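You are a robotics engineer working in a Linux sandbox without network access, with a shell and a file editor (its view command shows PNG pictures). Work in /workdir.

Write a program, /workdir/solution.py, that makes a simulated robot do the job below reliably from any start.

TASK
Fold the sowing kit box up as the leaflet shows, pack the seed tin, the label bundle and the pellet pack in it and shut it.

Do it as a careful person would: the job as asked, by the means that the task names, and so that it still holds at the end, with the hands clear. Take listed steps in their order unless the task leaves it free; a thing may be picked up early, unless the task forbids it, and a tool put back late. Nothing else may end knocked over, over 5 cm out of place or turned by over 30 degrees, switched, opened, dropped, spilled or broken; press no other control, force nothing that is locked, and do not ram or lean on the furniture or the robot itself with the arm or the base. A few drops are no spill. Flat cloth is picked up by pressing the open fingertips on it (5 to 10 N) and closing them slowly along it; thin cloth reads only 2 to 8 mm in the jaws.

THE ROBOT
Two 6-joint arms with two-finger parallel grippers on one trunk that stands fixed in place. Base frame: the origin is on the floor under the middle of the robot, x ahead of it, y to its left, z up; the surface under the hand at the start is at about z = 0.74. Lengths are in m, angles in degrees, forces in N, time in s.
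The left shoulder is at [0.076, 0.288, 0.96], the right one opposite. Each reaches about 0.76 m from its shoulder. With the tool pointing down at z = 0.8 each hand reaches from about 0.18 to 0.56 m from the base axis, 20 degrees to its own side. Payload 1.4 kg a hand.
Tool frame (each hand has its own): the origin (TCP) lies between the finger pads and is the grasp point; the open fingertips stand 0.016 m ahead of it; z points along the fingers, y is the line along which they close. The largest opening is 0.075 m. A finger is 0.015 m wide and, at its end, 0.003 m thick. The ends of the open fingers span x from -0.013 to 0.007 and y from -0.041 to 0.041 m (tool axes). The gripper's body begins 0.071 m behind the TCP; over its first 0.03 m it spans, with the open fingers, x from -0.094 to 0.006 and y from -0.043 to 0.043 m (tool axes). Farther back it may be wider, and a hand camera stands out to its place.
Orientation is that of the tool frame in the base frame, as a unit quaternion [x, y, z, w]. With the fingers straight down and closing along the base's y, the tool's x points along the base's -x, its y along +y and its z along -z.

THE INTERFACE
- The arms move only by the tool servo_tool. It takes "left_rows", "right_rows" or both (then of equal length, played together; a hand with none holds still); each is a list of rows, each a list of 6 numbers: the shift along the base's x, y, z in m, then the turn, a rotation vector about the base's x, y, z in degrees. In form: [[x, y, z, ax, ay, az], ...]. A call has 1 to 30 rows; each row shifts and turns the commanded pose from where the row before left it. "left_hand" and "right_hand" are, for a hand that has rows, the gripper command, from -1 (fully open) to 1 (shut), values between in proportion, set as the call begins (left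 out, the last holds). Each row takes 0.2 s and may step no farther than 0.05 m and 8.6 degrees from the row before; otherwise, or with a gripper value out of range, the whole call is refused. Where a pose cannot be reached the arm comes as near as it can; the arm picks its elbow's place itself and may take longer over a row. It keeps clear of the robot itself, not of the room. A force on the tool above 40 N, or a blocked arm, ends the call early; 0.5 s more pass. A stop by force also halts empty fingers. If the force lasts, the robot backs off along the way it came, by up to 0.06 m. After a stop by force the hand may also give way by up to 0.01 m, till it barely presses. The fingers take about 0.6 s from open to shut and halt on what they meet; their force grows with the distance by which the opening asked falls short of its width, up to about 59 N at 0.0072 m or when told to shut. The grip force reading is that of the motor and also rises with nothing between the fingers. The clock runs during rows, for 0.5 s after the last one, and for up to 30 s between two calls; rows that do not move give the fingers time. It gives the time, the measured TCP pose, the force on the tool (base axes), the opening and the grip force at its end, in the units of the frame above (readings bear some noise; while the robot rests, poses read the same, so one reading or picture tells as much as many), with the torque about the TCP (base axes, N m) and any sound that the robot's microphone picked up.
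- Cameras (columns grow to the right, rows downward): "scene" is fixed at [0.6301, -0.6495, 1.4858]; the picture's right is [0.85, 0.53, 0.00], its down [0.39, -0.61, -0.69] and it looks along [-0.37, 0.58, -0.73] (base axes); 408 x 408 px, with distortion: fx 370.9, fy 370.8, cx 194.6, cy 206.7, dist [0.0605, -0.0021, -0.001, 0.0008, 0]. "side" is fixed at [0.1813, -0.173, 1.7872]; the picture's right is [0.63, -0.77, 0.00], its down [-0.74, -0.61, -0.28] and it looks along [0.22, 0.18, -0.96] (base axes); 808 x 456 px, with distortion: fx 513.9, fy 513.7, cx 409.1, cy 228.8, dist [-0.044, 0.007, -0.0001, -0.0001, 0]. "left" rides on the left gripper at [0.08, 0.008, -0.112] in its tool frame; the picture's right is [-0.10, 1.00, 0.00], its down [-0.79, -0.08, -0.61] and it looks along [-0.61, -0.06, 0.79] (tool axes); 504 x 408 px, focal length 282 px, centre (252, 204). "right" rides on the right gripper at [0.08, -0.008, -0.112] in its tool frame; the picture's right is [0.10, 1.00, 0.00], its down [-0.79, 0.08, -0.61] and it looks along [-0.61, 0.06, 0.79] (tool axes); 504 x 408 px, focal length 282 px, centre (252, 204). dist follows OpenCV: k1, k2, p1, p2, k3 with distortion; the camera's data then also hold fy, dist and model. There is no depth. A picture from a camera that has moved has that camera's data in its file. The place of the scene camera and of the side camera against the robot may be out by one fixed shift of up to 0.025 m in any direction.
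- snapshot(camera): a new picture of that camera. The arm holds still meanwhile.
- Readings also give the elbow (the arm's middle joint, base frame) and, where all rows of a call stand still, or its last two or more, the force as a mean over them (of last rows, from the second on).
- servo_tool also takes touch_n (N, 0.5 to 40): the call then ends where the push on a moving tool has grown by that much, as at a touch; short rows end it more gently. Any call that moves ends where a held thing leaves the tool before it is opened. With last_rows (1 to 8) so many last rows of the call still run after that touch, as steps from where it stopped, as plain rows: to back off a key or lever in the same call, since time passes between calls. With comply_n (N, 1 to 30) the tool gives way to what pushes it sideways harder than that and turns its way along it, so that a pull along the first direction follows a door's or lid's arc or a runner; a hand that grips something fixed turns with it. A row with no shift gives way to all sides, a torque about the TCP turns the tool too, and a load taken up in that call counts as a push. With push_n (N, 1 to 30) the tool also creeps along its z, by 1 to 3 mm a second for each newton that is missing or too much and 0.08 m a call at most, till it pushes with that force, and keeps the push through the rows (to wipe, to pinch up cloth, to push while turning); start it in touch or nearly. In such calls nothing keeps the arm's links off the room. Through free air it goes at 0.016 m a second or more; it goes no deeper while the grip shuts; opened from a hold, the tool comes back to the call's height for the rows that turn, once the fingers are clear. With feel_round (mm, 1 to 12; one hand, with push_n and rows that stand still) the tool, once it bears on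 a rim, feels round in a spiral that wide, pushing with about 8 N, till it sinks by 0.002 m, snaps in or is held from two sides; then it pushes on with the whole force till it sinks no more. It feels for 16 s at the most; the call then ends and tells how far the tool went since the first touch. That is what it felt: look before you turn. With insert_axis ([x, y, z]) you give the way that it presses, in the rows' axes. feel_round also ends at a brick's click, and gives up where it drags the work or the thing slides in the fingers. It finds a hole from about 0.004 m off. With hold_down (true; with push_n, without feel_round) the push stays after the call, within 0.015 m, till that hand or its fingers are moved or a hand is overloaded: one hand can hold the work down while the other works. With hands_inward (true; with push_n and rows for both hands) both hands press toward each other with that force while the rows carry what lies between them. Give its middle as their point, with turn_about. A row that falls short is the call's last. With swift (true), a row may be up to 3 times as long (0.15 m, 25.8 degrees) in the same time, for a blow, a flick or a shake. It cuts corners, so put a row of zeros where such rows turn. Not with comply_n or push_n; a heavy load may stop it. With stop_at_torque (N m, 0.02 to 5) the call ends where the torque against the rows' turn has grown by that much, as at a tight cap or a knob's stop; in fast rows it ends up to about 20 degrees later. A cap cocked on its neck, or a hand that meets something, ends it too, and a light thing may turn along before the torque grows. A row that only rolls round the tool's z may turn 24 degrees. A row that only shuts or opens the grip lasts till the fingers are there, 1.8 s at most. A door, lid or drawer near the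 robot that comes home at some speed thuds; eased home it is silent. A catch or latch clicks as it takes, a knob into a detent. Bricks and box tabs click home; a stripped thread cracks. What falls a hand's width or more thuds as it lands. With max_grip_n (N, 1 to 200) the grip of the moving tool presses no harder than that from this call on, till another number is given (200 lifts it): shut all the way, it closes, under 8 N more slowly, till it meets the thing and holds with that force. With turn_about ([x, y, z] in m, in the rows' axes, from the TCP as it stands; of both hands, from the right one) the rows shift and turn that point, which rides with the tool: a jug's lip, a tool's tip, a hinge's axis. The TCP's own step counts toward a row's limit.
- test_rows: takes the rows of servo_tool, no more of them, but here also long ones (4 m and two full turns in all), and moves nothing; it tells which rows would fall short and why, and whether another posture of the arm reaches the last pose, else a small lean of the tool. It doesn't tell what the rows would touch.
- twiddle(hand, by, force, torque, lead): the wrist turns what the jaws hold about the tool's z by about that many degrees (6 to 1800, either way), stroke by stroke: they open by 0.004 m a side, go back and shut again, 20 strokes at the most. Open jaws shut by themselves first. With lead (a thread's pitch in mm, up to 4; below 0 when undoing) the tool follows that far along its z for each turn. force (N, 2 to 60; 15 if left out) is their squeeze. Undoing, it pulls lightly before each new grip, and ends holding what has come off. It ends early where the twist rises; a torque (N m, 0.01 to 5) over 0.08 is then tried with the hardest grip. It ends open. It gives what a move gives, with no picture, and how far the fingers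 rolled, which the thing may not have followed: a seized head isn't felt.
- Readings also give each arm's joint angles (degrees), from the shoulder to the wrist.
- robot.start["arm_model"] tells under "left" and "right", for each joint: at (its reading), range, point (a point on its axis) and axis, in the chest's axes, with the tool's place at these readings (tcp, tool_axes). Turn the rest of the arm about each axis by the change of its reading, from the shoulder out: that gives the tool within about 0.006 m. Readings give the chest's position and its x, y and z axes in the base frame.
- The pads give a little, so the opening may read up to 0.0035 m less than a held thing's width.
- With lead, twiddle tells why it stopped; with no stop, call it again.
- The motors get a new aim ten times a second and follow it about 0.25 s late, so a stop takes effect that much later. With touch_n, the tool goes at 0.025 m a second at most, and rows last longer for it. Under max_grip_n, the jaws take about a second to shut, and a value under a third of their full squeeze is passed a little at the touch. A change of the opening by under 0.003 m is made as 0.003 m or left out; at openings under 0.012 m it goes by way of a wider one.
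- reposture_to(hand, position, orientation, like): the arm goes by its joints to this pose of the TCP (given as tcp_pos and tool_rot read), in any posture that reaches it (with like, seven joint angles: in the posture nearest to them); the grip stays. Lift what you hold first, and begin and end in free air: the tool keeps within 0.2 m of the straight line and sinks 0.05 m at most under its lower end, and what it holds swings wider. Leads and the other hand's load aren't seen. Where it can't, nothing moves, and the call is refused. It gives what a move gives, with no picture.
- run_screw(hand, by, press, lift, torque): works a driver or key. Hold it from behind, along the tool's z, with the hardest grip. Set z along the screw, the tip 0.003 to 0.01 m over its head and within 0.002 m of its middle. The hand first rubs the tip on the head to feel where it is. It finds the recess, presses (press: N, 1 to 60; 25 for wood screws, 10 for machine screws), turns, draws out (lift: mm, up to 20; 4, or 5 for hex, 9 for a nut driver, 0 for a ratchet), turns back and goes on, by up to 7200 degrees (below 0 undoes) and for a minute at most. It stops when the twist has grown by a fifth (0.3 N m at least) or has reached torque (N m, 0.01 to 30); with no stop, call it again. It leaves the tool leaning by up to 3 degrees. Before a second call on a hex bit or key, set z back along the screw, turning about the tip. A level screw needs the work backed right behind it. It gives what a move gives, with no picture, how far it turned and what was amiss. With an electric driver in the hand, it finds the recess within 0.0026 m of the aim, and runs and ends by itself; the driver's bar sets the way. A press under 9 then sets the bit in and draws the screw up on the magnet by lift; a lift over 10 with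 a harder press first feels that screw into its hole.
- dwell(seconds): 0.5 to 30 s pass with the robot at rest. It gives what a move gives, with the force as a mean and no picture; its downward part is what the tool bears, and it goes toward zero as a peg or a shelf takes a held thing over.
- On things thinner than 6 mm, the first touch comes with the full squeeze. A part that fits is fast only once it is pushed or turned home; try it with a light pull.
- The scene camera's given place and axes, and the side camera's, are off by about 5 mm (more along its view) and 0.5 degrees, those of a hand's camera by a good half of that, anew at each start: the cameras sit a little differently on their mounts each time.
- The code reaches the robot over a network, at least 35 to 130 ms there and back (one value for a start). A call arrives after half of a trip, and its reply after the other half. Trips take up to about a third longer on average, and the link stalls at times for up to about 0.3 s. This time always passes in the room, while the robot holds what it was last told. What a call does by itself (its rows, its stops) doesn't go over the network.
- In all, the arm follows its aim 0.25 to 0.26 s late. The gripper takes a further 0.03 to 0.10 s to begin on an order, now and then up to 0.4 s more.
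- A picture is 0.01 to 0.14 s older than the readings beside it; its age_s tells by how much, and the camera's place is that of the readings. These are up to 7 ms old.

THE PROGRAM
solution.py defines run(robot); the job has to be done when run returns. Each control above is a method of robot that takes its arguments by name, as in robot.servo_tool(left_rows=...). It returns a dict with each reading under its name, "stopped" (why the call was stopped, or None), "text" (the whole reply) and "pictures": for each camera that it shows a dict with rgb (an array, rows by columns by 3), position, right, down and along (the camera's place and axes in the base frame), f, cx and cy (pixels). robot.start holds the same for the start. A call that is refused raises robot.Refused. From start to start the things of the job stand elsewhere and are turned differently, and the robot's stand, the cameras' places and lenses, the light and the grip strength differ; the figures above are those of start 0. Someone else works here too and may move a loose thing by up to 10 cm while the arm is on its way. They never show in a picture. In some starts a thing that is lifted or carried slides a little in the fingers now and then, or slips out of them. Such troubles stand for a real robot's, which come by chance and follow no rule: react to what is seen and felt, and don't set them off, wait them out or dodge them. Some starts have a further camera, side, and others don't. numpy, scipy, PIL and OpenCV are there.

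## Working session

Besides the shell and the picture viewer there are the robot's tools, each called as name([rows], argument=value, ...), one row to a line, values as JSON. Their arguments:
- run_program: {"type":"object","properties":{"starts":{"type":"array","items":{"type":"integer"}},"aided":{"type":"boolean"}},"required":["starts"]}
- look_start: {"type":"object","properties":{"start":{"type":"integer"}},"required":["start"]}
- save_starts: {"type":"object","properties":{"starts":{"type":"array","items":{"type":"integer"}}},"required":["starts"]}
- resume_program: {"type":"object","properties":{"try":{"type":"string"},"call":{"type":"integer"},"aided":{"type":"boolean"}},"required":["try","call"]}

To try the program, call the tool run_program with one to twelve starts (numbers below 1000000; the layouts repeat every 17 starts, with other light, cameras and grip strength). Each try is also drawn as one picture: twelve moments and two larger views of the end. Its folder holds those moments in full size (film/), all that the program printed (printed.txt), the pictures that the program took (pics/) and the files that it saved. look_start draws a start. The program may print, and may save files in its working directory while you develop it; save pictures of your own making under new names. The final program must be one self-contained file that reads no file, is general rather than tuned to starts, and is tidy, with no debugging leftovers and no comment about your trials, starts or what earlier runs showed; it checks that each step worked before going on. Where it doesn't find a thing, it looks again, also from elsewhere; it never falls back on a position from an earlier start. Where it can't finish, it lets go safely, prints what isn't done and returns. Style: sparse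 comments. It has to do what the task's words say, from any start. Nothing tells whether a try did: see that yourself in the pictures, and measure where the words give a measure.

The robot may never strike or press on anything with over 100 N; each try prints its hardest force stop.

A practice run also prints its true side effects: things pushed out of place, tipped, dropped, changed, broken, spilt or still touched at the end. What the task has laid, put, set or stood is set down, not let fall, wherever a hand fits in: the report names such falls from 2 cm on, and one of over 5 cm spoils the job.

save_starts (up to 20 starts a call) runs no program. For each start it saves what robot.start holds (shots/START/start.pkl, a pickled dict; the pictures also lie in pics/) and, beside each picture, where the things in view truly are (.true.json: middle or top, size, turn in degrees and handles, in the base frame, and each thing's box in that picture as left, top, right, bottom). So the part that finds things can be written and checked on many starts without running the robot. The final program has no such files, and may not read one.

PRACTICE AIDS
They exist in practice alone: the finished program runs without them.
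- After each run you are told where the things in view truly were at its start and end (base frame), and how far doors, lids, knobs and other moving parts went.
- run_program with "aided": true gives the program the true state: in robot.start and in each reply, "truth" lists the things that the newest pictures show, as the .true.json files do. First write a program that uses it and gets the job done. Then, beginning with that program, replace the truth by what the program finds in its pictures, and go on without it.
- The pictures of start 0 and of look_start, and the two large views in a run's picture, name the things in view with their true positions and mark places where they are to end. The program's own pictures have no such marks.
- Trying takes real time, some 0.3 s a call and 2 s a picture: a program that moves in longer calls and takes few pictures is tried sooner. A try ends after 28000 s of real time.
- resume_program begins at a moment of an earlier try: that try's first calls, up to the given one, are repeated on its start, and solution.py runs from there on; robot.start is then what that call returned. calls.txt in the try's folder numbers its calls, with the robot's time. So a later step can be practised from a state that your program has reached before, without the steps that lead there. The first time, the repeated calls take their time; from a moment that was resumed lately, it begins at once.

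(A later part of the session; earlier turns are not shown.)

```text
truly, at the start (base frame, m): sowing kit box middle [0.325, 0.219, 0.741], turned -14.0 degrees; seed tin middle [0.45, -0.058, 0.75], turned 179.0 degrees; sowing kit box inside top [0.325, 0.221, 0.743], turned -14.0 degrees; label bundle middle [0.359, -0.134, 0.749], turned -114.0 degrees; pellet pack middle [0.453, -0.212, 0.75], turned 128.0 degrees; sowing kit box front wall middle [0.301, 0.121, 0.741], turned to -0.0 degrees (shut 90.0, open 0.0); sowing kit box inner wall middle [0.288, 0.068, 0.741], turned to 0.0 degrees (shut 90.0, open 0.0); sowing kit box wall top middle [0.294, 0.095, 0.741], turned to -0.0 degrees (shut 90.0, open 0.0); sowing kit box left front ear middle [0.198, 0.145, 0.741], turned to -0.0 degrees (shut 90.0, open 0.0); sowing kit box left side middle [0.222, 0.244, 0.741], turned to -0.0 degrees (shut 90.0, open 0.0); sowing kit box right front ear middle [0.403, 0.094, 0.741], turned to -0.0 degrees (shut 90.0, open 0.0); sowing kit box right side middle [0.427, 0.194, 0.741], turned to -0.0 degrees (shut 90.0, open 0.0); sowing kit box back wall middle [0.348, 0.317, 0.741], turned to -0.0 degrees (shut 90.0, open 0.0); sowing kit box left back ear middle [0.246, 0.341, 0.741], turned to 0.0 degrees (shut 90.0, open 0.0); sowing kit box right back ear middle [0.451, 0.291, 0.741], turned to 0.0 degrees (shut 90.0, open 0.0); sowing kit box lid middle [0.371, 0.41, 0.741], turned to 0.0 degrees (shut 90.0, open 0.0)
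truly, at the end (base frame, m): sowing kit box middle [0.374, -0.054, 0.741], turned -3.0 degrees; seed tin middle [0.336, -0.068, 0.753], turned 153.0 degrees; sowing kit box inside top [0.374, -0.052, 0.743], turned -3.0 degrees; label bundle middle [0.365, -0.01, 0.752], turned -3.0 degrees; pellet pack middle [0.395, -0.074, 0.753], turned 87.0 degrees; sowing kit box wall top middle [0.37, -0.127, 0.79], turned to 78.6 degrees (shut 90.0, open 0.0); sowing kit box front wall middle [0.37, -0.13, 0.766], turned to 89.5 degrees (shut 90.0, open 0.0); sowing kit box inner wall middle [0.37, -0.123, 0.767], turned to 100.4 degrees (shut 90.0, open 0.0); sowing kit box right front ear middle [0.422, -0.13, 0.765], turned to 89.6 degrees (shut 90.0, open 0.0); sowing kit box left front ear middle [0.318, -0.124, 0.765], turned to 89.6 degrees (shut 90.0, open 0.0); sowing kit box lid flap middle [0.37, -0.119, 0.766], turned to 86.5 degrees (shut 90.0, open 0.0); sowing kit box lid middle [0.375, -0.047, 0.787], turned to 93.4 degrees (shut 90.0, open 0.0); sowing kit box right lid wing middle [0.447, -0.054, 0.769], turned to 103.3 degrees (shut 90.0, open 0.0); sowing kit box right side middle [0.455, -0.058, 0.766], turned to 91.5 degrees (shut 90.0, open 0.0); sowing kit box left lid wing middle [0.302, -0.046, 0.769], turned to 103.1 degrees (shut 90.0, open 0.0); sowing kit box left side middle [0.293, -0.049, 0.766], turned to 91.5 degrees (shut 90.0, open 0.0)
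truly, parts that move: sowing kit box front wall turns from 90 (shut) to 0 (open) degrees: -0 at the start, -2.9 to 90.6 on the way, 89.5 at the end; sowing kit box inner wall turns from 90 (shut) to 0 (open) degrees: 0 at the start, 0 to 110.2 on the way, 100.4 at the end; sowing kit box wall top turns from 90 (shut) to 0 (open) degrees: -0 at the start, -0.6 to 90.5 on the way, 78.6 at the end; sowing kit box left front ear turns from 90 (shut) to 0 (open) degrees: -0 at the start, -75 to 159.1 on the way, 89.6 at the end; sowing kit box left side turns from 90 (shut) to 0 (open) degrees: -0 at the start, -0 to 161.6 on the way, 91.5 at the end; sowing kit box right front ear turns from 90 (shut) to 0 (open) degrees: -0 at the start, -76.5 to 150.2 on the way, 89.6 at the end; sowing kit box right side turns from 90 (shut) to 0 (open) degrees: -0 at the start, -0 to 162 on the way, 91.5 at the end; sowing kit box back wall turns from 90 (shut) to 0 (open) degrees: -0 at the start, -1.4 to 91.3 on the way, 88.3 at the end

start 140: the program ran to its end; ended at 1511 s after 853 calls; force stops 2, the hardest at 40 N; side effects: none; picture: runs/106_start140/film.png
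truly, at the start (base frame, m): sowing kit box middle [0.396, 0.126, 0.741], turned -4.0 degrees; seed tin middle [0.64, -0.06, 0.75], turned 154.0 degrees; sowing kit box inside top [0.396, 0.128, 0.743], turned -4.0 degrees; label bundle middle [0.54, -0.19, 0.749], turned 154.0 degrees; pellet pack middle [0.535, -0.094, 0.75], turned -54.0 degrees; sowing kit box left side middle [0.29, 0.133, 0.741], turned to -0.0 degrees (shut 90.0, open 0.0); sowing kit box left front ear middle [0.283, 0.031, 0.741], turned to -0.0 degrees (shut 90.0, open 0.0); sowing kit box inner wall middle [0.385, -0.029, 0.741], turned to 0.0 degrees (shut 90.0, open 0.0); sowing kit box front wall middle [0.389, 0.025, 0.741], turned to -0.0 degrees (shut 90.0, open 0.0); sowing kit box left back ear middle [0.297, 0.233, 0.741], turned to 0.0 degrees (shut 90.0, open 0.0); sowing kit box wall top middle [0.387, -0.002, 0.741], turned to -0.0 degrees (shut 90.0, open 0.0); sowing kit box back wall middle [0.402, 0.227, 0.741], turned to -0.0 degrees (shut 90.0, open 0.0); sowing kit box right side middle [0.501, 0.119, 0.741], turned to -0.0 degrees (shut 90.0, open 0.0); sowing kit box right front ear middle [0.494, 0.017, 0.741], turned to -0.0 degrees (shut 90.0, open 0.0); sowing kit box left lid wing middle [0.314, 0.331, 0.741], turned to 0.0 degrees (shut 90.0, open 0.0); sowing kit box lid middle [0.409, 0.322, 0.741], turned to 0.0 degrees (shut 90.0, open 0.0)
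truly, at the end (base frame, m): sowing kit box middle [0.369, -0.069, 0.741], turned -3.0 degrees; seed tin middle [0.397, -0.089, 0.753], turned 123.0 degrees; sowing kit box inside top [0.369, -0.068, 0.743], turned -3.0 degrees; label bundle middle [0.356, -0.025, 0.752], turned 177.0 degrees; pellet pack middle [0.338, -0.085, 0.753], turned -93.0 degrees; sowing kit box wall top middle [0.365, -0.143, 0.79], turned to 80.0 degrees (shut 90.0, open 0.0); sowing kit box front wall middle [0.365, -0.146, 0.766], turned to 89.5 degrees (shut 90.0, open 0.0); sowing kit box inner wall middle [0.365, -0.139, 0.767], turned to 99.0 degrees (shut 90.0, open 0.0); sowing kit box right front ear middle [0.416, -0.145, 0.765], turned to 89.6 degrees (shut 90.0, open 0.0); sowing kit box lid flap middle [0.365, -0.135, 0.766], turned to 86.3 degrees (shut 90.0, open 0.0); sowing kit box left front ear middle [0.313, -0.14, 0.765], turned to 89.6 degrees (shut 90.0, open 0.0); sowing kit box lid middle [0.369, -0.063, 0.787], turned to 93.5 degrees (shut 90.0, open 0.0); sowing kit box right lid wing middle [0.442, -0.069, 0.77], turned to 103.2 degrees (shut 90.0, open 0.0); sowing kit box right side middle [0.449, -0.074, 0.766], turned to 91.5 degrees (shut 90.0, open 0.0); sowing kit box left lid wing middle [0.296, -0.062, 0.77], turned to 103.1 degrees (shut 90.0, open 0.0); sowing kit box left side middle [0.288, -0.065, 0.766], turned to 91.5 degrees (shut 90.0, open 0.0)
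truly, parts that move: sowing kit box left side turns from 90 (shut) to 0 (open) degrees: -0 at the start, -0 to 162.3 on the way, 91.5 at the end; sowing kit box left front ear turns from 90 (shut) to 0 (open) degrees: -0 at the start, -77.6 to 159.2 on the way, 89.6 at the end; sowing kit box inner wall turns from 90 (shut) to 0 (open) degrees: 0 at the start, 0 to 111.4 on the way, 99 at the end; sowing kit box front wall turns from 90 (shut) to 0 (open) degrees: -0 at the start, -3.3 to 90.6 on the way, 89.5 at the end; sowing kit box left back ear turns from 90 (shut) to 0 (open) degrees: 0 at the start, -78 to 160.4 on the way, 96.2 at the end; sowing kit box wall top turns from 90 (shut) to 0 (open) degrees: -0 at the start, -0.8 to 97.3 on the way, 80 at the end; sowing kit box back wall turns from 90 (shut) to 0 (open) degrees: -0 at the start, -0.5 to 91 on the way, 88.1 at the end; sowing kit box right side turns from 90 (shut) to 0 (open) degrees: -0 at the start, -0 to 162.5 on the way, 91.5 at the end

start 141: the program ran to its end; ended at 1591 s after 904 calls; force stops 0; side effects: none; picture: runs/106_start141/film.png
truly, at the start (base frame, m): sowing kit box middle [0.418, 0.25, 0.741], turned -11.0 degrees; seed tin middle [0.501, -0.011, 0.75], turned 158.0 degrees; sowing kit box inside top [0.418, 0.252, 0.743], turned -11.0 degrees; label bundle middle [0.571, -0.135, 0.749], turned -155.0 degrees; pellet pack middle [0.341, -0.144, 0.75], turned 63.0 degrees; sowing kit box left front ear middle [0.295, 0.169, 0.741], turned to -0.0 degrees (shut 90.0, open 0.0); sowing kit box left side middle [0.314, 0.27, 0.741], turned to -0.0 degrees (shut 90.0, open 0.0); sowing kit box front wall middle [0.399, 0.151, 0.741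], turned to -0.0 degrees (shut 90.0, open 0.0); sowing kit box wall top middle [0.394, 0.124, 0.741], turned to -0.0 degrees (shut 90.0, open 0.0); sowing kit box inner wall middle [0.389, 0.098, 0.741], turned to 0.0 degrees (shut 90.0, open 0.0); sowing kit box left back ear middle [0.333, 0.368, 0.741], turned to 0.0 degrees (shut 90.0, open 0.0); sowing kit box right front ear middle [0.502, 0.13, 0.741], turned to -0.0 degrees (shut 90.0, open 0.0); sowing kit box back wall middle [0.436, 0.349, 0.741], turned to -0.0 degrees (shut 90.0, open 0.0); sowing kit box right side middle [0.521, 0.23, 0.741], turned to -0.0 degrees (shut 90.0, open 0.0); sowing kit box left lid wing middle [0.361, 0.463, 0.741], turned to 0.0 degrees (shut 90.0, open 0.0); sowing kit box right back ear middle [0.54, 0.329, 0.741], turned to 0.0 degrees (shut 90.0, open 0.0)
truly, at the end (base frame, m): sowing kit box middle [0.381, -0.024, 0.741], turned 2.0 degrees; seed tin middle [0.346, -0.044, 0.753], turned 166.0 degrees; sowing kit box inside top [0.381, -0.023, 0.743], turned 2.0 degrees; label bundle middle [0.37, 0.008, 0.752], turned -178.0 degrees; pellet pack middle [0.405, -0.041, 0.753], turned 92.0 degrees; sowing kit box wall top middle [0.384, -0.098, 0.79], turned to 80.3 degrees (shut 90.0, open 0.0); sowing kit box front wall middle [0.384, -0.101, 0.766], turned to 89.5 degrees (shut 90.0, open 0.0); sowing kit box left front ear middle [0.332, -0.099, 0.765], turned to 89.6 degrees (shut 90.0, open 0.0); sowing kit box inner wall middle [0.383, -0.094, 0.767], turned to 98.7 degrees (shut 90.0, open 0.0); sowing kit box lid flap middle [0.383, -0.09, 0.763], turned to 84.7 degrees (shut 90.0, open 0.0); sowing kit box right front ear middle [0.436, -0.096, 0.766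], turned to 89.6 degrees (shut 90.0, open 0.0); sowing kit box back wall middle [0.379, 0.053, 0.766], turned to 87.6 degrees (shut 90.0, open 0.0); sowing kit box left back ear middle [0.325, 0.047, 0.765], turned to 89.5 degrees (shut 90.0, open 0.0); sowing kit box lid middle [0.381, -0.017, 0.786], turned to 95.0 degrees (shut 90.0, open 0.0); sowing kit box right back ear middle [0.433, 0.051, 0.766], turned to 89.4 degrees (shut 90.0, open 0.0); leaflet middle [0.701, 0.201, 0.873], turned -85.0 degrees
truly, parts that move: sowing kit box left front ear turns from 90 (shut) to 0 (open) degrees: -0 at the start, -76.6 to 159.1 on the way, 89.6 at the end; sowing kit box left side turns from 90 (shut) to 0 (open) degrees: -0 at the start, -0 to 162.1 on the way, 91.5 at the end; sowing kit box front wall turns from 90 (shut) to 0 (open) degrees: -0 at the start, -10.8 to 90.6 on the way, 89.5 at the end; sowing kit box wall top turns from 90 (shut) to 0 (open) degrees: -0 at the start, -0.6 to 97.6 on the way, 80.3 at the end; sowing kit box inner wall turns from 90 (shut) to 0 (open) degrees: 0 at the start, 0 to 109.2 on the way, 98.7 at the end; sowing kit box left back ear turns from 90 (shut) to 0 (open) degrees: 0 at the start, -77.1 to 154.1 on the way, 89.5 at the end; sowing kit box right front ear turns from 90 (shut) to 0 (open) degrees: -0 at the start, -41.5 to 153.6 on the way, 89.6 at the end; sowing kit box back wall turns from 90 (shut) to 0 (open) degrees: -0 at the start, -1 to 90.8 on the way, 87.6 at the end

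start 142: the program ran to its end; ended at 1475 s after 850 calls; force stops 0; side effects: none; picture: runs/106_start142/film.png
truly, at the start (base frame, m): sowing kit box middle [0.45, 0.149, 0.741], turned -21.0 degrees; seed tin middle [0.719, -0.104, 0.75], turned 8.0 degrees; sowing kit box inside top [0.451, 0.15, 0.743], turned -21.0 degrees; label bundle middle [0.641, -0.238, 0.749], turned 179.0 degrees; pellet pack middle [0.483, -0.146, 0.75], turned -46.0 degrees; sowing kit box left front ear middle [0.315, 0.09, 0.741], turned to -0.0 degrees (shut 90.0, open 0.0); sowing kit box left side middle [0.351, 0.186, 0.741], turned to -0.0 degrees (shut 90.0, open 0.0); sowing kit box front wall middle [0.415, 0.054, 0.741], turned to -0.0 degrees (shut 90.0, open 0.0); sowing kit box wall top middle [0.405, 0.029, 0.741], turned to -0.0 degrees (shut 90.0, open 0.0); sowing kit box inner wall middle [0.396, 0.003, 0.741], turned to 0.0 degrees (shut 90.0, open 0.0); sowing kit box left back ear middle [0.387, 0.279, 0.741], turned to 0.0 degrees (shut 90.0, open 0.0); sowing kit box back wall middle [0.486, 0.243, 0.741], turned to -0.0 degrees (shut 90.0, open 0.0); sowing kit box right front ear middle [0.513, 0.016, 0.741], turned to -0.0 degrees (shut 90.0, open 0.0); sowing kit box right side middle [0.549, 0.111, 0.741], turned to -0.0 degrees (shut 90.0, open 0.0); sowing kit box left lid wing middle [0.431, 0.369, 0.741], turned to 0.0 degrees (shut 90.0, open 0.0); sowing kit box right back ear middle [0.584, 0.205, 0.741], turned to 0.0 degrees (shut 90.0, open 0.0)
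truly, at the end (base frame, m): sowing kit box middle [0.377, -0.053, 0.741], turned 0.0 degrees; seed tin middle [0.409, -0.07, 0.753], turned -25.0 degrees; sowing kit box inside top [0.377, -0.052, 0.743], turned 0.0 degrees; label bundle middle [0.389, -0.013, 0.752], turned -180.0 degrees; pellet pack middle [0.348, -0.07, 0.753], turned 89.0 degrees; sowing kit box wall top middle [0.377, -0.127, 0.79], turned to 80.0 degrees (shut 90.0, open 0.0); sowing kit box front wall middle [0.376, -0.13, 0.766], turned to 89.5 degrees (shut 90.0, open 0.0); sowing kit box inner wall middle [0.377, -0.123, 0.767], turned to 99.0 degrees (shut 90.0, open 0.0); sowing kit box left front ear middle [0.325, -0.126, 0.765], turned to 89.6 degrees (shut 90.0, open 0.0); sowing kit box right front ear middle [0.428, -0.127, 0.765], turned to 89.6 degrees (shut 90.0, open 0.0); sowing kit box lid flap middle [0.377, -0.118, 0.763], turned to 84.8 degrees (shut 90.0, open 0.0); sowing kit box lid middle [0.377, -0.046, 0.786], turned to 94.9 degrees (shut 90.0, open 0.0); sowing kit box left side middle [0.296, -0.053, 0.766], turned to 91.5 degrees (shut 90.0, open 0.0); sowing kit box left lid wing middle [0.304, -0.048, 0.768], turned to 103.0 degrees (shut 90.0, open 0.0); sowing kit box right side middle [0.458, -0.054, 0.766], turned to 91.5 degrees (shut 90.0, open 0.0); sowing kit box right lid wing middle [0.45, -0.049, 0.768], turned to 103.3 degrees (shut 90.0, open 0.0)
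truly, parts that move: sowing kit box left front ear turns from 90 (shut) to 0 (open) degrees: -0 at the start, -75 to 157.9 on the way, 89.6 at the end; sowing kit box left side turns from 90 (shut) to 0 (open) degrees: -0 at the start, -0 to 161.6 on the way, 91.5 at the end; sowing kit box front wall turns from 90 (shut) to 0 (open) degrees: -0 at the start, -4 to 90.6 on the way, 89.5 at the end; sowing kit box wall top turns from 90 (shut) to 0 (open) degrees: -0 at the start, -0.6 to 96.9 on the way, 80 at the end; sowing kit box inner wall turns from 90 (shut) to 0 (open) degrees: 0 at the start, 0 to 110.1 on the way, 99 at the end; sowing kit box left back ear turns from 90 (shut) to 0 (open) degrees: 0 at the start, -75.4 to 164.3 on the way, 91.7 at the end; sowing kit box back wall turns from 90 (shut) to 0 (open) degrees: -0 at the start, -0.7 to 90.9 on the way, 87.7 at the end; sowing kit box right front ear turns from 90 (shut) to 0 (open) degrees: -0 at the start, -75.6 to 150.1 on the way, 89.6 at the end
```

```bash
cd /workdir; for s in 135 137 138; do echo == $s; cat runs/106_start$s/printed.txt; tail -25 runs/106_start$s/calls.txt | tr '\n' ';'; ls runs/106_start$s/pics | tail -6; ls runs/106_start$s/film; done; cat src/h_items.py; cat src/g_lid.py
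```

```text
== 135
849 1539.0 s servo_tool;850 1540.0 s servo_tool;851 1541.0 s servo_tool;852 1543.0 s servo_tool;853 1544.2 s servo_tool;854 1545.2 s servo_tool;855 1546.2 s servo_tool;856 1547.0 s servo_tool;857 1548.1 s servo_tool;858 1549.2 s servo_tool;859 1550.2 s servo_tool;860 1551.3 s servo_tool;861 1553.3 s servo_tool;862 1554.5 s servo_tool;863 1556.1 s servo_tool;864 1557.1 s servo_tool;865 1558.1 s servo_tool;866 1559.8 s servo_tool;867 1562.4 s servo_tool;868 1565.2 s servo_tool;869 1565.3 s snapshot;870 1568.4 s servo_tool;871 1568.5 s snapshot;872 1573.4 s servo_tool;873 1576.0 s servo_tool;895_right.json
895_right.png
930_right.json
930_right.png
932_left.json
932_left.png
00_0s.png
01_40s.png
02_104s.png
03_147s.png
04_251s.png
05_363s.png
06_556s.png
07_764s.png
08_945s.png
09_1103s.png
10_1360s.png
11_1576s.png
== 137
865 1559.7 s servo_tool;866 1561.6 s servo_tool;867 1562.8 s servo_tool;868 1563.6 s servo_tool;869 1564.4 s servo_tool;870 1565.4 s servo_tool;871 1566.3 s servo_tool;872 1567.3 s servo_tool;873 1568.3 s servo_tool;874 1569.3 s servo_tool;875 1570.3 s servo_tool;876 1571.3 s servo_tool;877 1573.2 s servo_tool;878 1574.2 s servo_tool;879 1575.8 s servo_tool;880 1576.8 s servo_tool;881 1577.8 s servo_tool;882 1579.6 s servo_tool;883 1582.1 s servo_tool;884 1584.8 s servo_tool;885 1584.8 s snapshot;886 1587.6 s servo_tool;887 1587.7 s snapshot;888 1593.2 s servo_tool;889 1595.4 s servo_tool;910_left.json
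910_left.png
947_left.json
947_left.png
949_right.json
949_right.png
00_0s.png
01_55s.png
02_98s.png
03_160s.png
04_234s.png
05_373s.png
06_527s.png
07_763s.png
08_903s.png
09_1115s.png
10_1310s.png
11_1595s.png
== 138
Not done: could not pack the label bundle (every try failed), nor what follows it.
1075 1838.6 s servo_tool;1076 1841.5 s servo_tool;1077 1842.3 s servo_tool;1078 1842.3 s snapshot;1079 1843.8 s servo_tool;1080 1845.0 s servo_tool;1081 1845.7 s servo_tool;1082 1849.5 s servo_tool;1083 1850.2 s servo_tool;1084 1852.8 s servo_tool;1085 1853.5 s servo_tool;1086 1854.3 s servo_tool;1087 1855.1 s servo_tool;1088 1856.0 s servo_tool;1089 1857.4 s servo_tool;1090 1858.2 s servo_tool;1091 1859.9 s servo_tool;1092 1863.1 s servo_tool;1093 1863.1 s snapshot;1094 1866.1 s servo_tool;1095 1866.2 s snapshot;1096 1868.1 s servo_tool;1097 1868.8 s servo_tool;1098 1871.4 s servo_tool;1099 1874.0 s servo_tool;984_right.json
984_right.png
986_left.json
986_left.png
990_right.json
990_right.png
00_0s.png
01_60s.png
02_112s.png
03_186s.png
04_300s.png
05_463s.png
06_640s.png
07_838s.png
08_1030s.png
09_1267s.png
10_1560s.png
11_1874s.png

    def grasps(self, item):
        """Ways to take a thing across its width: the tool's axes in its frame and the tool's point at its middle."""
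        turn, lean, flip = grid(range(0, 180, 20) if item.round else [0], (0, 15, -15, 30, -30, 40, -40, 48, -48), (1, -1))
        R = vec(*[rot(EZ, t) @ astride(EY, 0, a, f) for t, a, f in zip(turn, lean, flip)])
        depth = (0.008 - 0.0055 * np.abs(sind(lean))) / cosd(lean)
        return R, np.c_[0 * lean - 0.001, 0 * lean, TIP - depth], np.abs(lean)

    def carries(self, item, goals):
        """For each way to take a thing its best goals, by merit. Goals are (cost, place, yaw)."""
        costs, places, yaws = map(np.array, zip(*goals))
        costs = costs + 0.02 * np.abs(wrap(yaws - item.yaw))
        R, points, leans = self.grasps(item)
        slabs, found = raised([self.box]), []

        def merits(hand, q, margin, width):
            return worth(np.minimum(margin - 3, self.rooms(hand, q, width, slabs)))

        for hand in HANDS:
            axes = rot(EZ, item.yaw) @ R
            q, margin = ik(hand, item.place + GRASP - apply(axes, points), axes)
            start = np.min([merits(hand, q, margin, min(item.size[1] + gap, WIDE)) for gap in (0.004, 0.03)], axis=0) - 0.2 * leans
            for i in np.argsort(-start)[:min(np.isfinite(start).sum(), 50)]:
                axes = rot(EZ, yaws) @ R[i]
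                q, margin = ik(hand, places + GRASP - axes @ points[i], axes)
                k = np.argsort(np.where(margin > 6, costs, np.inf))[:50]
                total = start[i] + merits(hand, q[k], margin[k], item.size[1] + 0.004) - costs[k] - self.whim()
                n = np.argmax(total)
                if total[n] > -np.inf:
                    found.append((total[n], hand, R[i], points[i], item.at(places[k[n]], yaws[k[n]])))
        return sorted(found, key=lambda f: -f[0])

    def routes(self, item, goal, R):
        """Ways as rows of x, y and yaw: about straight to the goal, or along the lid with the hand's narrow side toward it."""
        box, turn = self.box, wrap(goal.yaw - item.yaw)
        across = unit(np.cross(goal.place - item.place, EZ) + 1e-6)
        bends = [(item.place + goal.place) / 2 + d * across for d in (0, -0.08, 0.08)] + [box.world(vec(x, 0, 0)) for x in (-0.14, 0.14)]
        vias = [[(*p[:2], item.yaw + t / 2)] for p in bends for t in (turn, turn - 360 * np.sign(turn))[:1 + (abs(turn) > 90)]]
        if box.local(item.place)[1] > 0.1:
            passing = item.yaw + wrap(box.yaw - np.degrees(np.arctan2(R[1, 0], R[0, 0])) - item.yaw + vec(-90, 90))
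            vias += [[(*box.world(vec(x, y, 0))[:2], yaw) for y in (0.33, 0.02)] for x in (-0.16, -0.142, 0.142, 0.16) for yaw in passing]
        for via in vias:
            knots = vec((*item.place[:2], item.yaw), *via, (*goal.place[:2], via[-1][2] + wrap(goal.yaw - via[-1][2])))
            yield np.vstack([np.linspace(a, b, int(np.linalg.norm((b - a) * (80, 80, 0.15))) + 5) for a, b in zip(knots, knots[1:])])

    def carry_path(self, hand, item, goal, R, point):
        """A low way from where a thing lies to above its goal that keeps the hand well clear of the box, and its cost."""
        heights, slabs = vec(0.012, 0.036, 0.064, 0.085, 0.11, 0.14, 0.19), raised([self.box])
        things = slabs + [other.slab() for name, other in self.items.items() if name != item.name]
        body = hand_points(hand, round(item.size[1], 3))
        best, result = np.inf, None
        for way in self.routes(item, goal, R):
            frames, places = rot(EZ, way[:, 2])[:, None], way[:, None] * (1, 1, 0) + (TABLE + heights[:, None]) * EZ
            tools = places + GRASP - frames @ R @ point
            q, margin = ik(hand, tools, frames @ R)
            if margin.max(1).min() < 2:
                continue
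            load = places[..., None, :] + item.outline() @ np.swapaxes(frames, -1, -2)
            free = (margin > 2) & (self.rooms(hand, q, item.size[1], slabs) > 0) & (slab_gap(load, things) > 0.008)
            free &= (self.leaflet.gap(np.concatenate([load, 0 * load[..., :1]], -1)) > 0.01) & (self.on_table(places) > 0)
            wrist = arm_spheres(hand, q, item.size[1])[..., [1, 2, 18, 19, 20], :3]
            gap = np.minimum(slab_gap(tools[..., None, :] + body @ np.swapaxes(frames @ R, -1, -2), slabs, 0.022), slab_gap(wrist, slabs, 0.06) - 0.038)
            costs = np.where(free, 2.5 * np.maximum(heights, 4 * heights - 0.2) + 5 * (1 - gap / 0.022) ** 3, np.inf)
            levels, cost = cheapest_climb(np.maximum(costs, np.r_[costs[1:], costs[-1:]]))
            if cost < best:
                best, result = cost, q[np.arange(len(way)), levels]
        return result, best

    def carry(self, name, goals, best=-np.inf):
        """Takes a thing to the best of these goals; tells whether there was a way to one with so much merit."""
        arms, item = self.arms, self.items[name]
        self.taken, plan = name, None
        for merit, hand, R, point, goal in self.carries(item, goals)[:40]:
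            if merit - 5 > best:
                total = merit - self.carry_path(hand, item, goal, R, point)[1]
                if total > best:
                    best, plan = total, (hand, R, point, goal)
        if plan is None:
            return False
        hand, R, point, goal = plan
        say('carry', name, round(best, 1), hand, fmt(-(rot(EZ, item.yaw) @ R)[:, 2], 2), 'to', fmt(goal.place * 1e3, 0), round(goal.yaw))
        self.park(OTHER[hand])
        axes, width = rot(EZ, item.yaw) @ R, item.size[1]
        self.travel(hand, moved(hand, solve(hand, item.place + GRASP, axes, point), 0.08 * EZ), min(width + 0.035, WIDE))
        item = self.look_again(hand, item)
        axes, (path, _) = rot(EZ, item.yaw) @ R, self.carry_path(hand, item, goal, R, point)
        if path is None:
            raise Trouble(f'the {name} lies otherwise than it seemed')
        lead = arms.settle(hand, item.place + GRASP + 0.025 * EZ, axes, point, 0.002)
        arms.move(hand, solve(hand, item.place + GRASP + lead, axes, point), step=0.01)
        if (arms.point(hand, point) - item.place - GRASP)[2] > 0.008 and arms.reading[hand + '_force'][2] > 4.5:
            raise Trouble(f'a finger came down on the {name}')
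        lead = arms.settle(hand, item.place + GRASP, axes, point, 0.002, lead)
        held = arms.jaws(hand, 0, GRIP)
        say('  held', round(held * 1e3, 1))
        if abs(held - width) > 0.007:
            raise Trouble(f'the {name} is not in the jaws')
        axes = rot(EZ, goal.yaw) @ R
        arms.move(hand, path, step=0.025, carry=True)
        above = np.r_[goal.place[:2], fk(hand, path[-1])[0][2] + (axes @ point)[2]]
        lead = arms.settle(hand, above, axes, point, 0.002, carry=True)
        arms.move(hand, solve(hand, goal.place + GRASP + lead + 0.008 * EZ, axes, point), step=0.012, carry=True)
        lead = arms.settle(hand, goal.place + GRASP + 0.005 * EZ, axes, point, 0.002, lead, carry=True)
        arms.move(hand, solve(hand, goal.place + GRASP + lead, axes, point, -2 * EZ), step=0.005)
        self.items[name] = goal
        arms.jaws(hand, held + 0.009)
        here = solve(hand, arms.point(hand, point), axes, point)
        arms.move(hand, [moved(hand, here, h * EZ) for h in (0.02, 0.05, 0.08)], step=0.02)
        return True

    def look_again(self, hand, item):
        """Makes sure, from just above it, that a thing still lies where it was seen."""
        self.arms.move(hand, [self.arms.aimed(hand)])
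        self.note_items([self.eyes.take(hand)], [item.name])
        seen = self.items.get(item.name)
        if seen is None:
            raise Trouble(f'the {item.name} is gone')
        seen.yaw = item.yaw + (0 if item.round else wrap(seen.yaw - item.yaw, 180))
        if np.linalg.norm(seen.place - item.place) > 0.025 or abs(seen.yaw - item.yaw) > 15:
            raise Trouble(f'the {item.name} has moved')
        return seen

    def inspect(self, name):
        """Looks at a thing from near by."""
        place = self.items[name].place
        hand = 'left' if place[1] > 0 else 'right'
        self.park(OTHER[hand])
        self.note_items([self.view(hand, place, 180, 50, 0.32)], [name])
        if name not in self.items:
            raise Trouble(f'the {name} is gone')
        return self.items[name]

    def pull(self, name):
        """Rakes a thing that cannot be grasped where it lies toward a hand, with the fingertips over its far edge."""
        arms, item, options = self.arms, self.inspect(name), []
        swing, tilt, spin = grid((-20, 0, 20), (0, 20, 35, 45, 52, 58, 63), range(0, 360, 30))
        others = [other.slab() for other in self.items.values() if other.name != name] + self.box.slabs()
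        for hand, along, bearing, past in itertools.product(HANDS, item.holds(), (0, -30, 30, -60, 60), (0.013, 0.007, -0.006)):
            toward = np.degrees(np.arctan2(*(shoulder(hand) - item.place)[1::-1]))
            way = np.linspace(0, 0.1, 4)[:, None] * rot(EZ, toward + bearing)[:, 0]
            place = item.beyond(along, -unit(way[-1]), past) - 0.3 * max(past, 0) * EZ
            if slab_gap((item.points() + way[1:, None]).reshape(-1, 3), others) > 0.005 and self.on_table(item.place + way[-1]) > 0.05:
                R = leaning(toward + swing, tilt, spin)
                q, margin = ik(hand, (place + way)[:, None] - R @ NOSE, R)
                keywords = dict(width=0, slabs=raised([self.box]), other=arm_spheres(OTHER[hand], PARK[OTHER[hand]], WIDE))
                cost = 0.1 * (tilt + abs(bearing)) + 150 * abs(along) + 1000 * (0.013 - past)
                options += [(cost[i], hand, q[:, i], margin[:, i].min(), keywords, (hand, R[i], place, way[-1])) for i in range(len(R))]
        hand, R, place, way = self.choose(options, 'the ' + item.name)
        say('pull', item.name, hand, fmt(-R[:, 2], 2), fmt(place * 1e3, 0), fmt(way * 1e3, 0))
        point = vec(low_corner(R), 0, TIP)
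        self.take_hold((hand, place - 0.03 * way, R, point, 4))
        arms.move(hand, [solve(hand, self.holder[1] + t * way, R, point, 15 * way - 4 * EZ) for t in np.linspace(0, 1, 6)], step=0.008)
        self.let_go()
        self.items[name] = item.at(item.place + way, item.yaw)
        self.inspect(name)

    def workspace(self, box):
        """Points that the blank covers on its way home, with those that the fingers need round it there."""
        home = self.home
        way = vec(home.x - box.x, home.y - box.y, wrap(home.yaw - box.yaw))
        card = np.vstack([MARKS[name][0][::3] for name in PANELS] + [MARKS[name][2] for name in PANELS])
        around = grid(np.arange(-0.14, 0.15, 0.02), np.arange(-0.19, 0.34, 0.02), [0]).T
        return np.vstack([Box(*(vec(box.x, box.y, box.yaw) + t * way)).world(card) for t in np.linspace(0, 1, 8)] + [home.world(around)])

    def on_table(self, points):
        """How far inside the table's edge each point lies."""
        return -(points[..., :2] @ self.table[:, :2].T + self.table[:, 2]).max(-1)

    def in_the_way(self, item):
        return cdist(item.points()[:, :2], self.workspace(self.home if self.calibrated else self.box)[:, :2]).min() < 0.012

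    def put_aside(self, name):
        item, workspace, goals = self.items[name], self.workspace(self.box)[:, :2], []
        others = np.vstack([other.points()[:, :2] for other in self.items.values() if other.name != name] + [[[0, 0]]])
        for x, y, yaw in grid(np.arange(0.24, 0.62, 0.02), np.arange(-0.5, 0.51, 0.02), (0, 90)[:2 - item.round]).T:
            there = item.at((x, y, TABLE), yaw)
            points = there.points()[:16]
            if self.on_table(points).min() > 0.015 and cdist(points[:, :2], others).min() > 0.04:
                room = cdist(points[:, :2], workspace).min()
                reach = min(np.linalg.norm((there.place - shoulder(h))[:2]) for h in HANDS)
                if room > 0.022:
                    cost = 15 * np.linalg.norm(there.place - item.place) + 150 * (max(0.04 - room, 0) + max(reach - 0.46, 0))
                    cost += 25 * np.linalg.norm(there.place - self.home.world(vec(0, 0, 0)))
                    goals += [(cost, there.place, yaw + a) for a in (range(0, 360, 45) if item.round else (0, 180))]
        if not goals:
            raise OutOfReach(f'no place to put the {name} aside')
        if not self.carry(name, goals):
            self.pull(name)
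< truncated lines 248-310 >
...x(), 1), fmt(way * (1e3, 1e3, 1), 0), *[f'{h} {fmt(box.local(c[0][0]) * 1e3, 0)} {fmt(-c[1][:, 2], 2)}' for h, c in chosen.items()])
        for hand in HANDS:
            self.park(hand)
        turns, paths, ends = rot(EZ, np.linspace(0, way[2], 4)), {}, {}
        for hand, (places, R, corner) in chosen.items():
            self.hold(hand, places[0], R, corner, press)
            places = places + (self.held_at - places[0]) * (1, 1, 0)
            heading = unit(np.gradient(places, axis=0) + 1e-9)
            paths[hand] = solve(hand, places, turns @ R, corner, press * (0.35 * heading - EZ))
            ends[hand] = places[-1] + 0.002 * heading[-1]
        arms.run(paths, step=0.013)
        for _ in range(3):
            short = {h: (ends[h] - arms.point(h, corner)) * (1, 1, 0) for h, (_, _, corner) in chosen.items()}
            if max(map(np.linalg.norm, short.values())) < 0.004:
                break
            arms.run({h: [moved(h, arms.aimed(h), short[h])] for h in HANDS})
        self.box, self.holder = states[-1], None
        places = {h: np.r_[arms.point(h, corner)[:2], TABLE + CARD] for h, (_, _, corner) in chosen.items()}
        arms.run({h: [solve(h, places[h] + z * EZ, turns[-1] @ R, corner) for z in (0, 0.02, 0.07)] for h, (_, R, corner) in chosen.items()}, step=0.02)

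    def tow(self, goal):
        """Slides the tray to a pose by its rolled wall."""
        arms, box = self.arms, self.box
        way = vec(goal.x - box.x, goal.y - box.y, wrap(goal.yaw - box.yaw))
        states = [Box(*(vec(box.x, box.y, box.yaw) + t * way), box.angles) for t in np.linspace(0, 1, 7)]
        places, point, options = vec(*[s.world(vec(0, -0.0735, 0.032)) for s in states]), TIP * EZ, []
        for hand, flip, lean in itertools.product(HANDS, (1, -1), range(-40, 41, 10)):
            R = vec(*[s.axes @ astride(-EY, 0, lean, flip) for s in states])
            q, margin = ik(hand, places - R @ point, R)
            keywords = dict(width=0.04, other=arm_spheres(OTHER[hand], PARK[OTHER[hand]], WIDE))
            options.append((0.2 * abs(lean), hand, q, margin.min(), keywords, (hand, R, q)))
        hand, R, q = self.choose(options, 'the front wall')
        say('tow', hand, fmt(way * (1e3, 1e3, 1), 0), fmt(-R[0][:, 2], 2))
        self.park(OTHER[hand])
        self.travel(hand, moved(hand, q[0], 0.06 * EZ), 0.04)
        lead = arms.settle(hand, places[0], R[0], point, 0.002)
        if not 0.004 < arms.jaws(hand, 0, 15) < 0.016:
            raise Trouble('the front wall is not in the jaws')
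        arms.move(hand, solve(hand, places + lead, R, point), step=0.01, turn=3)
        lead = arms.settle(hand, places[-1], R[-1], point, 0.002, lead)
        arms.jaws(hand, 0.035)
        arms.move(hand, [moved(hand, arms.aimed(hand), h * EZ) for h in (0.03, 0.06)], step=0.02)
        self.relocate(states[-1])

    def nose_works(self, outward, places, forces, states, skip, tilts, hands=HANDS, level=0):
        """The ways to lead shut fingers along places with the hand leant outward."""
        swing, tilt, spin = grid((-30, -15, 0, 15, 30), tilts, range(0, 360, 30))
        R, works = self.box.axes @ leaning(outward + swing, tilt, spin), []
        for hand in hands:
            q, margin = ik(hand, places[:, None] - R @ NOSE, R)
            for i in np.flatnonzero(margin.min(0) > 4):
                aims = solve(hand, places, R[i], NOSE, forces)
                room = min(min(self.rooms(hand, a, 0, s.slabs(skip)) for a, s in zip(q[:, i], states)), margin[:, i].min(), joint_room(aims).min() + 4, 20)
                cost = 0.1 * abs(swing[i]) + 0.3 * abs(tilt[i] - tilts[0]) + 5 * max(-R[i, 2, 0], 0) + level * abs(R[i, 2, 0])
                works.append((room, cost, hand, q[:, i], aims, 0, (hand, R[i])))
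        return works

    def on_panel(self, states, name, ys):
        return vec(*[s.frames()[name][0] @ (0, y, 0) + s.frames()[name][1] for s, y in zip(states, ys)])

    def lift_lid(self, holds):
        """Carries the lid up by its flap, drawn taut, so that the back wall is creased and keeps it off the table."""
        arms, angles = self.arms, self.box.angles
        total = np.linspace(angles['back wall'] + angles['lid'], 63, 61)
        states = [self.box.but(back_wall=0.85 * a, lid=0.15 * a) for a in total]
        places = self.on_panel(states, 'lid flap', 0 * total + 0.286)
        rolls, widths = np.minimum(angles['lid flap'] - 88 + total, 18), 0 * total + 0.003
        points, forces = np.tile(TIP * EZ, (61, 1)), rot(EX, total) @ vec(0, 1.5, 1) @ self.box.axes.T
        path = [a[::10] for a in (states, places, rolls, points, widths + 0.02, forces)]
        (hand, flip, lean), stance = self.pair(self.astride_works(EY, *path, ['lid', 'lid flap']), holds, path[0], 14, forces[30], 'the lid')
        say('lid', hand, flip, lean, 'hold', stance[0], fmt(self.box.local(stance[1]) * 1e3), fmt(-stance[2][:, 2] @ self.box.axes, 2))
        self.take_hold(stance)
        R, point = self.astride_tool(EY, rolls, points, flip, lean)
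        self.travel(hand, solve(hand, places[0] - 0.07 * R[0][:, 2], R[0], point[0]), 0.03)
        arms.settle(hand, places[0], R[0], point[0], 0.003)
        arms.jaws(hand, 0, 14)
        at = self.follow(hand, places, R, point, forces, limit=9, stride=0.03)
        back = np.arange(at, min(at - 1, 13), -6)
        self.bear(hand, [solve(hand, places[k], R[k], point[k]) for k in back], np.zeros(3), step=0.025)
        arms.jaws(hand, 0.04)
        k = back[-1]
        arms.move(hand, solve(hand, places[k] - 0.07 * R[k][:, 2], R[k], point[k]))
        self.box = self.box.but(back_wall=20, lid=2)

    def crease_flap(self, holds):
        """Pinches the flap of the open lid, draws the lid down and bends the flap over anew."""
        arms, angles = self.arms, self.box.angles
        first = angles['back wall'] + angles['lid']
        total = np.interp(range(61), (0, 40, 41, 60), (first, 10, 10, min(first, 48) - 8))
        rolls = np.r_[np.linspace(np.clip(first + angles['lid flap'] - 90, -35, 15), 38, 41), total[41:] - 26]
        shares = np.outer(total / first, (angles['back wall'], angles['lid']))
        states = [self.box.but(back_wall=a, lid=b, lid_flap=roll + 90 - a - b) for (a, b), roll in zip(shares, rolls)]
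        places, points = self.on_panel(states, 'lid flap', 0 * total + 0.283), np.tile(TIP * EZ, (61, 1))
        forces = rot(EX, total) @ vec(0, 1.5, -0.5) @ self.box.axes.T
        path = [a[::10] for a in (states, places, rolls, points, 0 * total + 0.03, forces)]
        works = self.astride_works(EY, *path, ['lid', 'lid flap', 'left lid wing', 'right lid wing'])
        (hand, flip, lean), stance = self.pair(works, holds, path[0], 12, forces[30], 'the flap')
        say('flap', hand, flip, lean, 'hold', stance[0], fmt(self.box.local(stance[1]) * 1e3), fmt(-stance[2][:, 2] @ self.box.axes, 2))
        self.take_hold(stance)
        R, point = self.astride_tool(EY, rolls, points, flip, lean)
        self.travel(hand, solve(hand, places[0] - 0.06 * R[0][:, 2], R[0], point[0]), 0.07)
        arms.settle(hand, places[0], R[0], point[0], 0.003)
        arms.jaws(hand, 0, 25)
        self.follow(hand, places[:41], R, point, forces, limit=12, stride=0.03)
        self.bear(hand, [solve(hand, places[k] + self.slid(), R[k], point[k]) for k in (41, 45, 50, 55, 60)], np.zeros(3), step=0.025)
        arms.jaws(hand, 0.06)
        arms.move(hand, solve(hand, places[-1] + self.slid() - 0.07 * R[-1][:, 2], R[-1], point[-1]))
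        self.box = states[-1].but(lid_flap=60)

    def raise_back(self, holds):
        """Gets under the lid and slides down it toward its crease while pushing the back wall up against the ears."""
        arms, angles, behind = self.arms, self.box.angles, self.box.axes[:, 1]
        wall, lid = np.linspace(angles['back wall'], 93, 121), angles['lid'] + np.minimum(np.arange(121), 14)
        states, total = [self.box.but(back_wall=a, lid=b) for a, b in zip(wall, lid)], wall + lid
        places = self.on_panel(states, 'lid', np.interp(total, (52, total[-1] - 8), (0.25, 0.158)))
        forces = vec(*[0.8 * self.pushing(s, ['back wall'], p) for s, p in zip(states, places)])
        path = [a[::20] for a in (places, forces, states)]
        works = self.nose_works(90, *path, ['back wall', 'lid', 'lid flap'], (58, 50, 66), level=30)
        (hand, R), stance = self.pair(works, holds, path[2], 16, forces[-1], 'the lid')
        say('lid', hand, fmt(-R[:, 2] @ self.box.axes, 2), fmt(R[:, 0] @ self.box.axes, 2), 'hold', stance[0], fmt(self.box.local(stance[1]) * 1e3), fmt(-stance[2][:, 2] @ self.box.axes, 2))
        self.take_hold(stance)
        under = places[0] - 0.012 * states[0].frames()['lid'][0][:, 2]
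        outside = under + (max(behind @ (self.on_panel(states[:1], 'lid flap', [0.31])[0] - under), 0.02) + 0.01) * behind
        self.travel(hand, solve(hand, outside + 0.04 * EZ, R, NOSE), 0)
        arms.move(hand, solve(hand, outside, R, NOSE), step=0.02)
        arms.settle(hand, under, R, NOSE, 0.003)
        at = self.follow(hand, places, np.tile(R, (121, 1, 1)), np.tile(NOSE, (121, 1)), forces, limit=11, stride=0.018)
        self.bear(hand, solve(hand, np.vstack([places[at::-10], outside]) + self.slid(), R, NOSE), np.zeros(3), step=0.025)
        self.box = self.box.but(back_wall=max(rest_after(wall[at]) - 8, angles['back wall']))

    def shut_lid(self):
        """One hand's open fingers hold the back wall up and the lid half down; the other tucks the flap in."""
        arms, box = self.arms, self.box
        angles, behind, width = box.angles, box.axes[:, 1], 0.048
        t = np.linspace(0, 1, 41)
        wall, lid = np.interp(t, (0, 0.8), (angles['back wall'], 91)), np.interp(t, (0, 0.8, 1), (angles['lid'], max(angles['lid'], 46), 56))
        rising = [box.but(back_wall=a, lid=b) for a, b in zip(wall, lid)]
        places = self.on_panel(rising, 'lid', 0.1243 + np.maximum((0.057 - 0.0478 * sind(wall)) / sind(wall + lid), 0.04))
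        rolls = np.interp(lid, (46, 62), (-57, -44))
        forces = np.interp(t, (0, 0.8), (1, 4.5))[:, None] * -behind - np.interp(t, (0.4, 1), (0, 2))[:, None] * EZ
        tucking = [box.but(back_wall=90.5 - 4 * s, lid=61.5 + 6.5 * s, lid_flap=(1 - s) * angles['lid flap'] + 101 * s) for s in t]
        spots = self.on_panel(tucking, 'lid flap', 0 * t + 0.2905) - 0.002 * vec(*[s.frames()['lid flap'][0][:, 2] for s in tucking])
        pushes = vec(*[0.8 * self.pushing(s, ['lid flap'], p) for s, p in zip(tucking, spots)])
        pushes /= np.maximum(np.linalg.norm(pushes, axis=1, keepdims=True) / 4.4, 1)
        stop = box.world(vec(0, -0.08, 0.036))
        upper, lower = np.tile((0, -width / 2 - 0.0015, TIP), (41, 1)), vec(0, width / 2 + 0.0015, TIP)
        backs = self.astride_works(EY, *[a[::10] for a in (rising, places, rolls, upper, 0 * t + width, 2 * forces)], list(PANELS))
        fronts = self.nose_works(270, np.r_[[stop], spots[::10]], np.r_[[6 * behind], pushes[::10]], rising[:1] + tucking[::10], list(PANELS), (52, 45, 58))
        options = [(worth(a[0]) + worth(b[0]) - a[1] - b[1], a[6], b[6]) for a in backs for b in fronts if a[2] != b[2] and min(a[0], b[0]) > 0]
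        if not options:
            raise OutOfReach('no way to reach the lid with both hands')
        _, (hand, flip, lean), (other, axes) = max(options, key=lambda o: o[0])
        say('shut', hand, flip, lean, other, fmt(-axes[:, 2] @ box.axes, 2), fmt(axes[:, 0] @ box.axes, 2))
        R, point = self.astride_tool(EY, rolls, upper, flip, lean)
        self.park(hand)
        self.travel(other, solve(other, stop - 0.03 * behind + 0.04 * EZ, axes, NOSE), 0)
        lead = arms.settle(other, stop - 0.006 * behind, axes, NOSE, 0.002)
        self.holder, self.held_at = (other, stop + lead, axes, NOSE, 0), stop
        self.travel(hand, solve(hand, places[0] + 0.08 * behind + 0.04 * EZ, R[0], point[0]), width)
        arms.move(hand, solve(hand, places[0] + 0.05 * behind, R[0], point[0]), step=0.02)
        arms.settle(hand, places[0] + 0.012 * behind, R[0], point[0], 0.002)
        self.follow(hand, places, R, point, forces, limit=14, stride=0.012, share=1.0)
        roll, (tool, tip) = rolls[-1], self.astride_tool(EY, rolls[-1], lower, flip, lean)
        place, shift = arms.point(hand, tip), self.slid()
        for _ in range(4):
            tool = self.astride_tool(EY, roll, lower, flip, lean)[0]
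            self.bear(hand, [solve(hand, place, tool, tip, -3 * EZ - behind)], np.zeros(3))
            high = arms.point(hand, point[-1])[2] - TABLE - 0.0705
            say('  lid held', round(roll), round(high * 1e3, 1))
            if abs(high) < 0.0012:
                break
            roll = np.clip(roll + 1500 * high, -60, -42)
        start = spots[0] + 0.012 * EZ - 0.008 * behind
        arms.move(other, [solve(other, p + shift, axes, NOSE) for p in (stop - 0.04 * behind, start - 0.04 * behind)], step=0.02)
        self.holder, self.held_at = (hand, place, tool, tip, 3), place - shift
        arms.settle(other, start + self.slid(), axes, NOSE, 0.003)
        self.follow(other, spots, np.tile(axes, (41, 1, 1)), np.tile(NOSE, (41, 1)), pushes, limit=16, stride=0.009, share=1.0)
        here, place = arms.point(other, NOSE), self.held_at + self.slid()
        if behind @ (here - self.slid() - spots[-1]) > 0.014:
            arms.move(other, solve(other, here - 0.08 * axes[:, 2], axes, NOSE), step=0.015)
            raise Trouble('the flap has slipped off the finger')
        lead = arms.aimed(other) - solve(other, here, axes, NOSE)

        def closing(roll, force):
            (tool, low), (_, high) = (self.astride_tool(EY, roll, p, flip, lean) for p in (lower, upper[0]))
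            return solve(hand, place + tool @ (high - low), tool, high, force)

        for roll, press, z in zip(np.linspace(roll, -27, 5)[1:], (5, 6, 8, 9), np.linspace(here[2], TABLE + 0.058, 5)[1:]):
            arms.run({hand: [closing(roll, -press * EZ - 4 * behind)], other: [solve(other, vec(*here[:2], z), axes, NOSE) + lead]}, step=0.008)
        here = arms.point(other, NOSE)
        top = box.world(vec(0, -0.05, 0.053)) + self.slid()
        arms.run({hand: [closing(-25, -9 * EZ - behind)], other: [solve(other, here + d, axes, NOSE) for d in (0 * EZ, -0.015 * behind + 0.003 * EZ, -0.02 * behind + 0.05 * EZ)]}, step=0.015)
        arms.move(other, solve(other, top + 0.05 * EZ, axes, NOSE), step=0.015)
        for press in (1, 4, 8):
            arms.move(other, solve(other, top, axes, NOSE, -press * EZ), step=0.012)
        self.holder = None
        tool, tip = self.astride_tool(EY, -20, lower, flip, lean)
        arms.move(hand, [solve(hand, place + d, tool, tip) for d in (0 * EZ, 0.01 * behind + 0.01 * EZ, 0.02 * behind + 0.08 * EZ)])
        arms.move(other, [solve(other, top + z * EZ, axes, NOSE) for z in (0, 0.02, 0.08)], step=0.012)
        self.box = box.but(back_wall=88, lid=94, lid_flap=86, left_lid_wing=92, right_lid_wing=92)
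```

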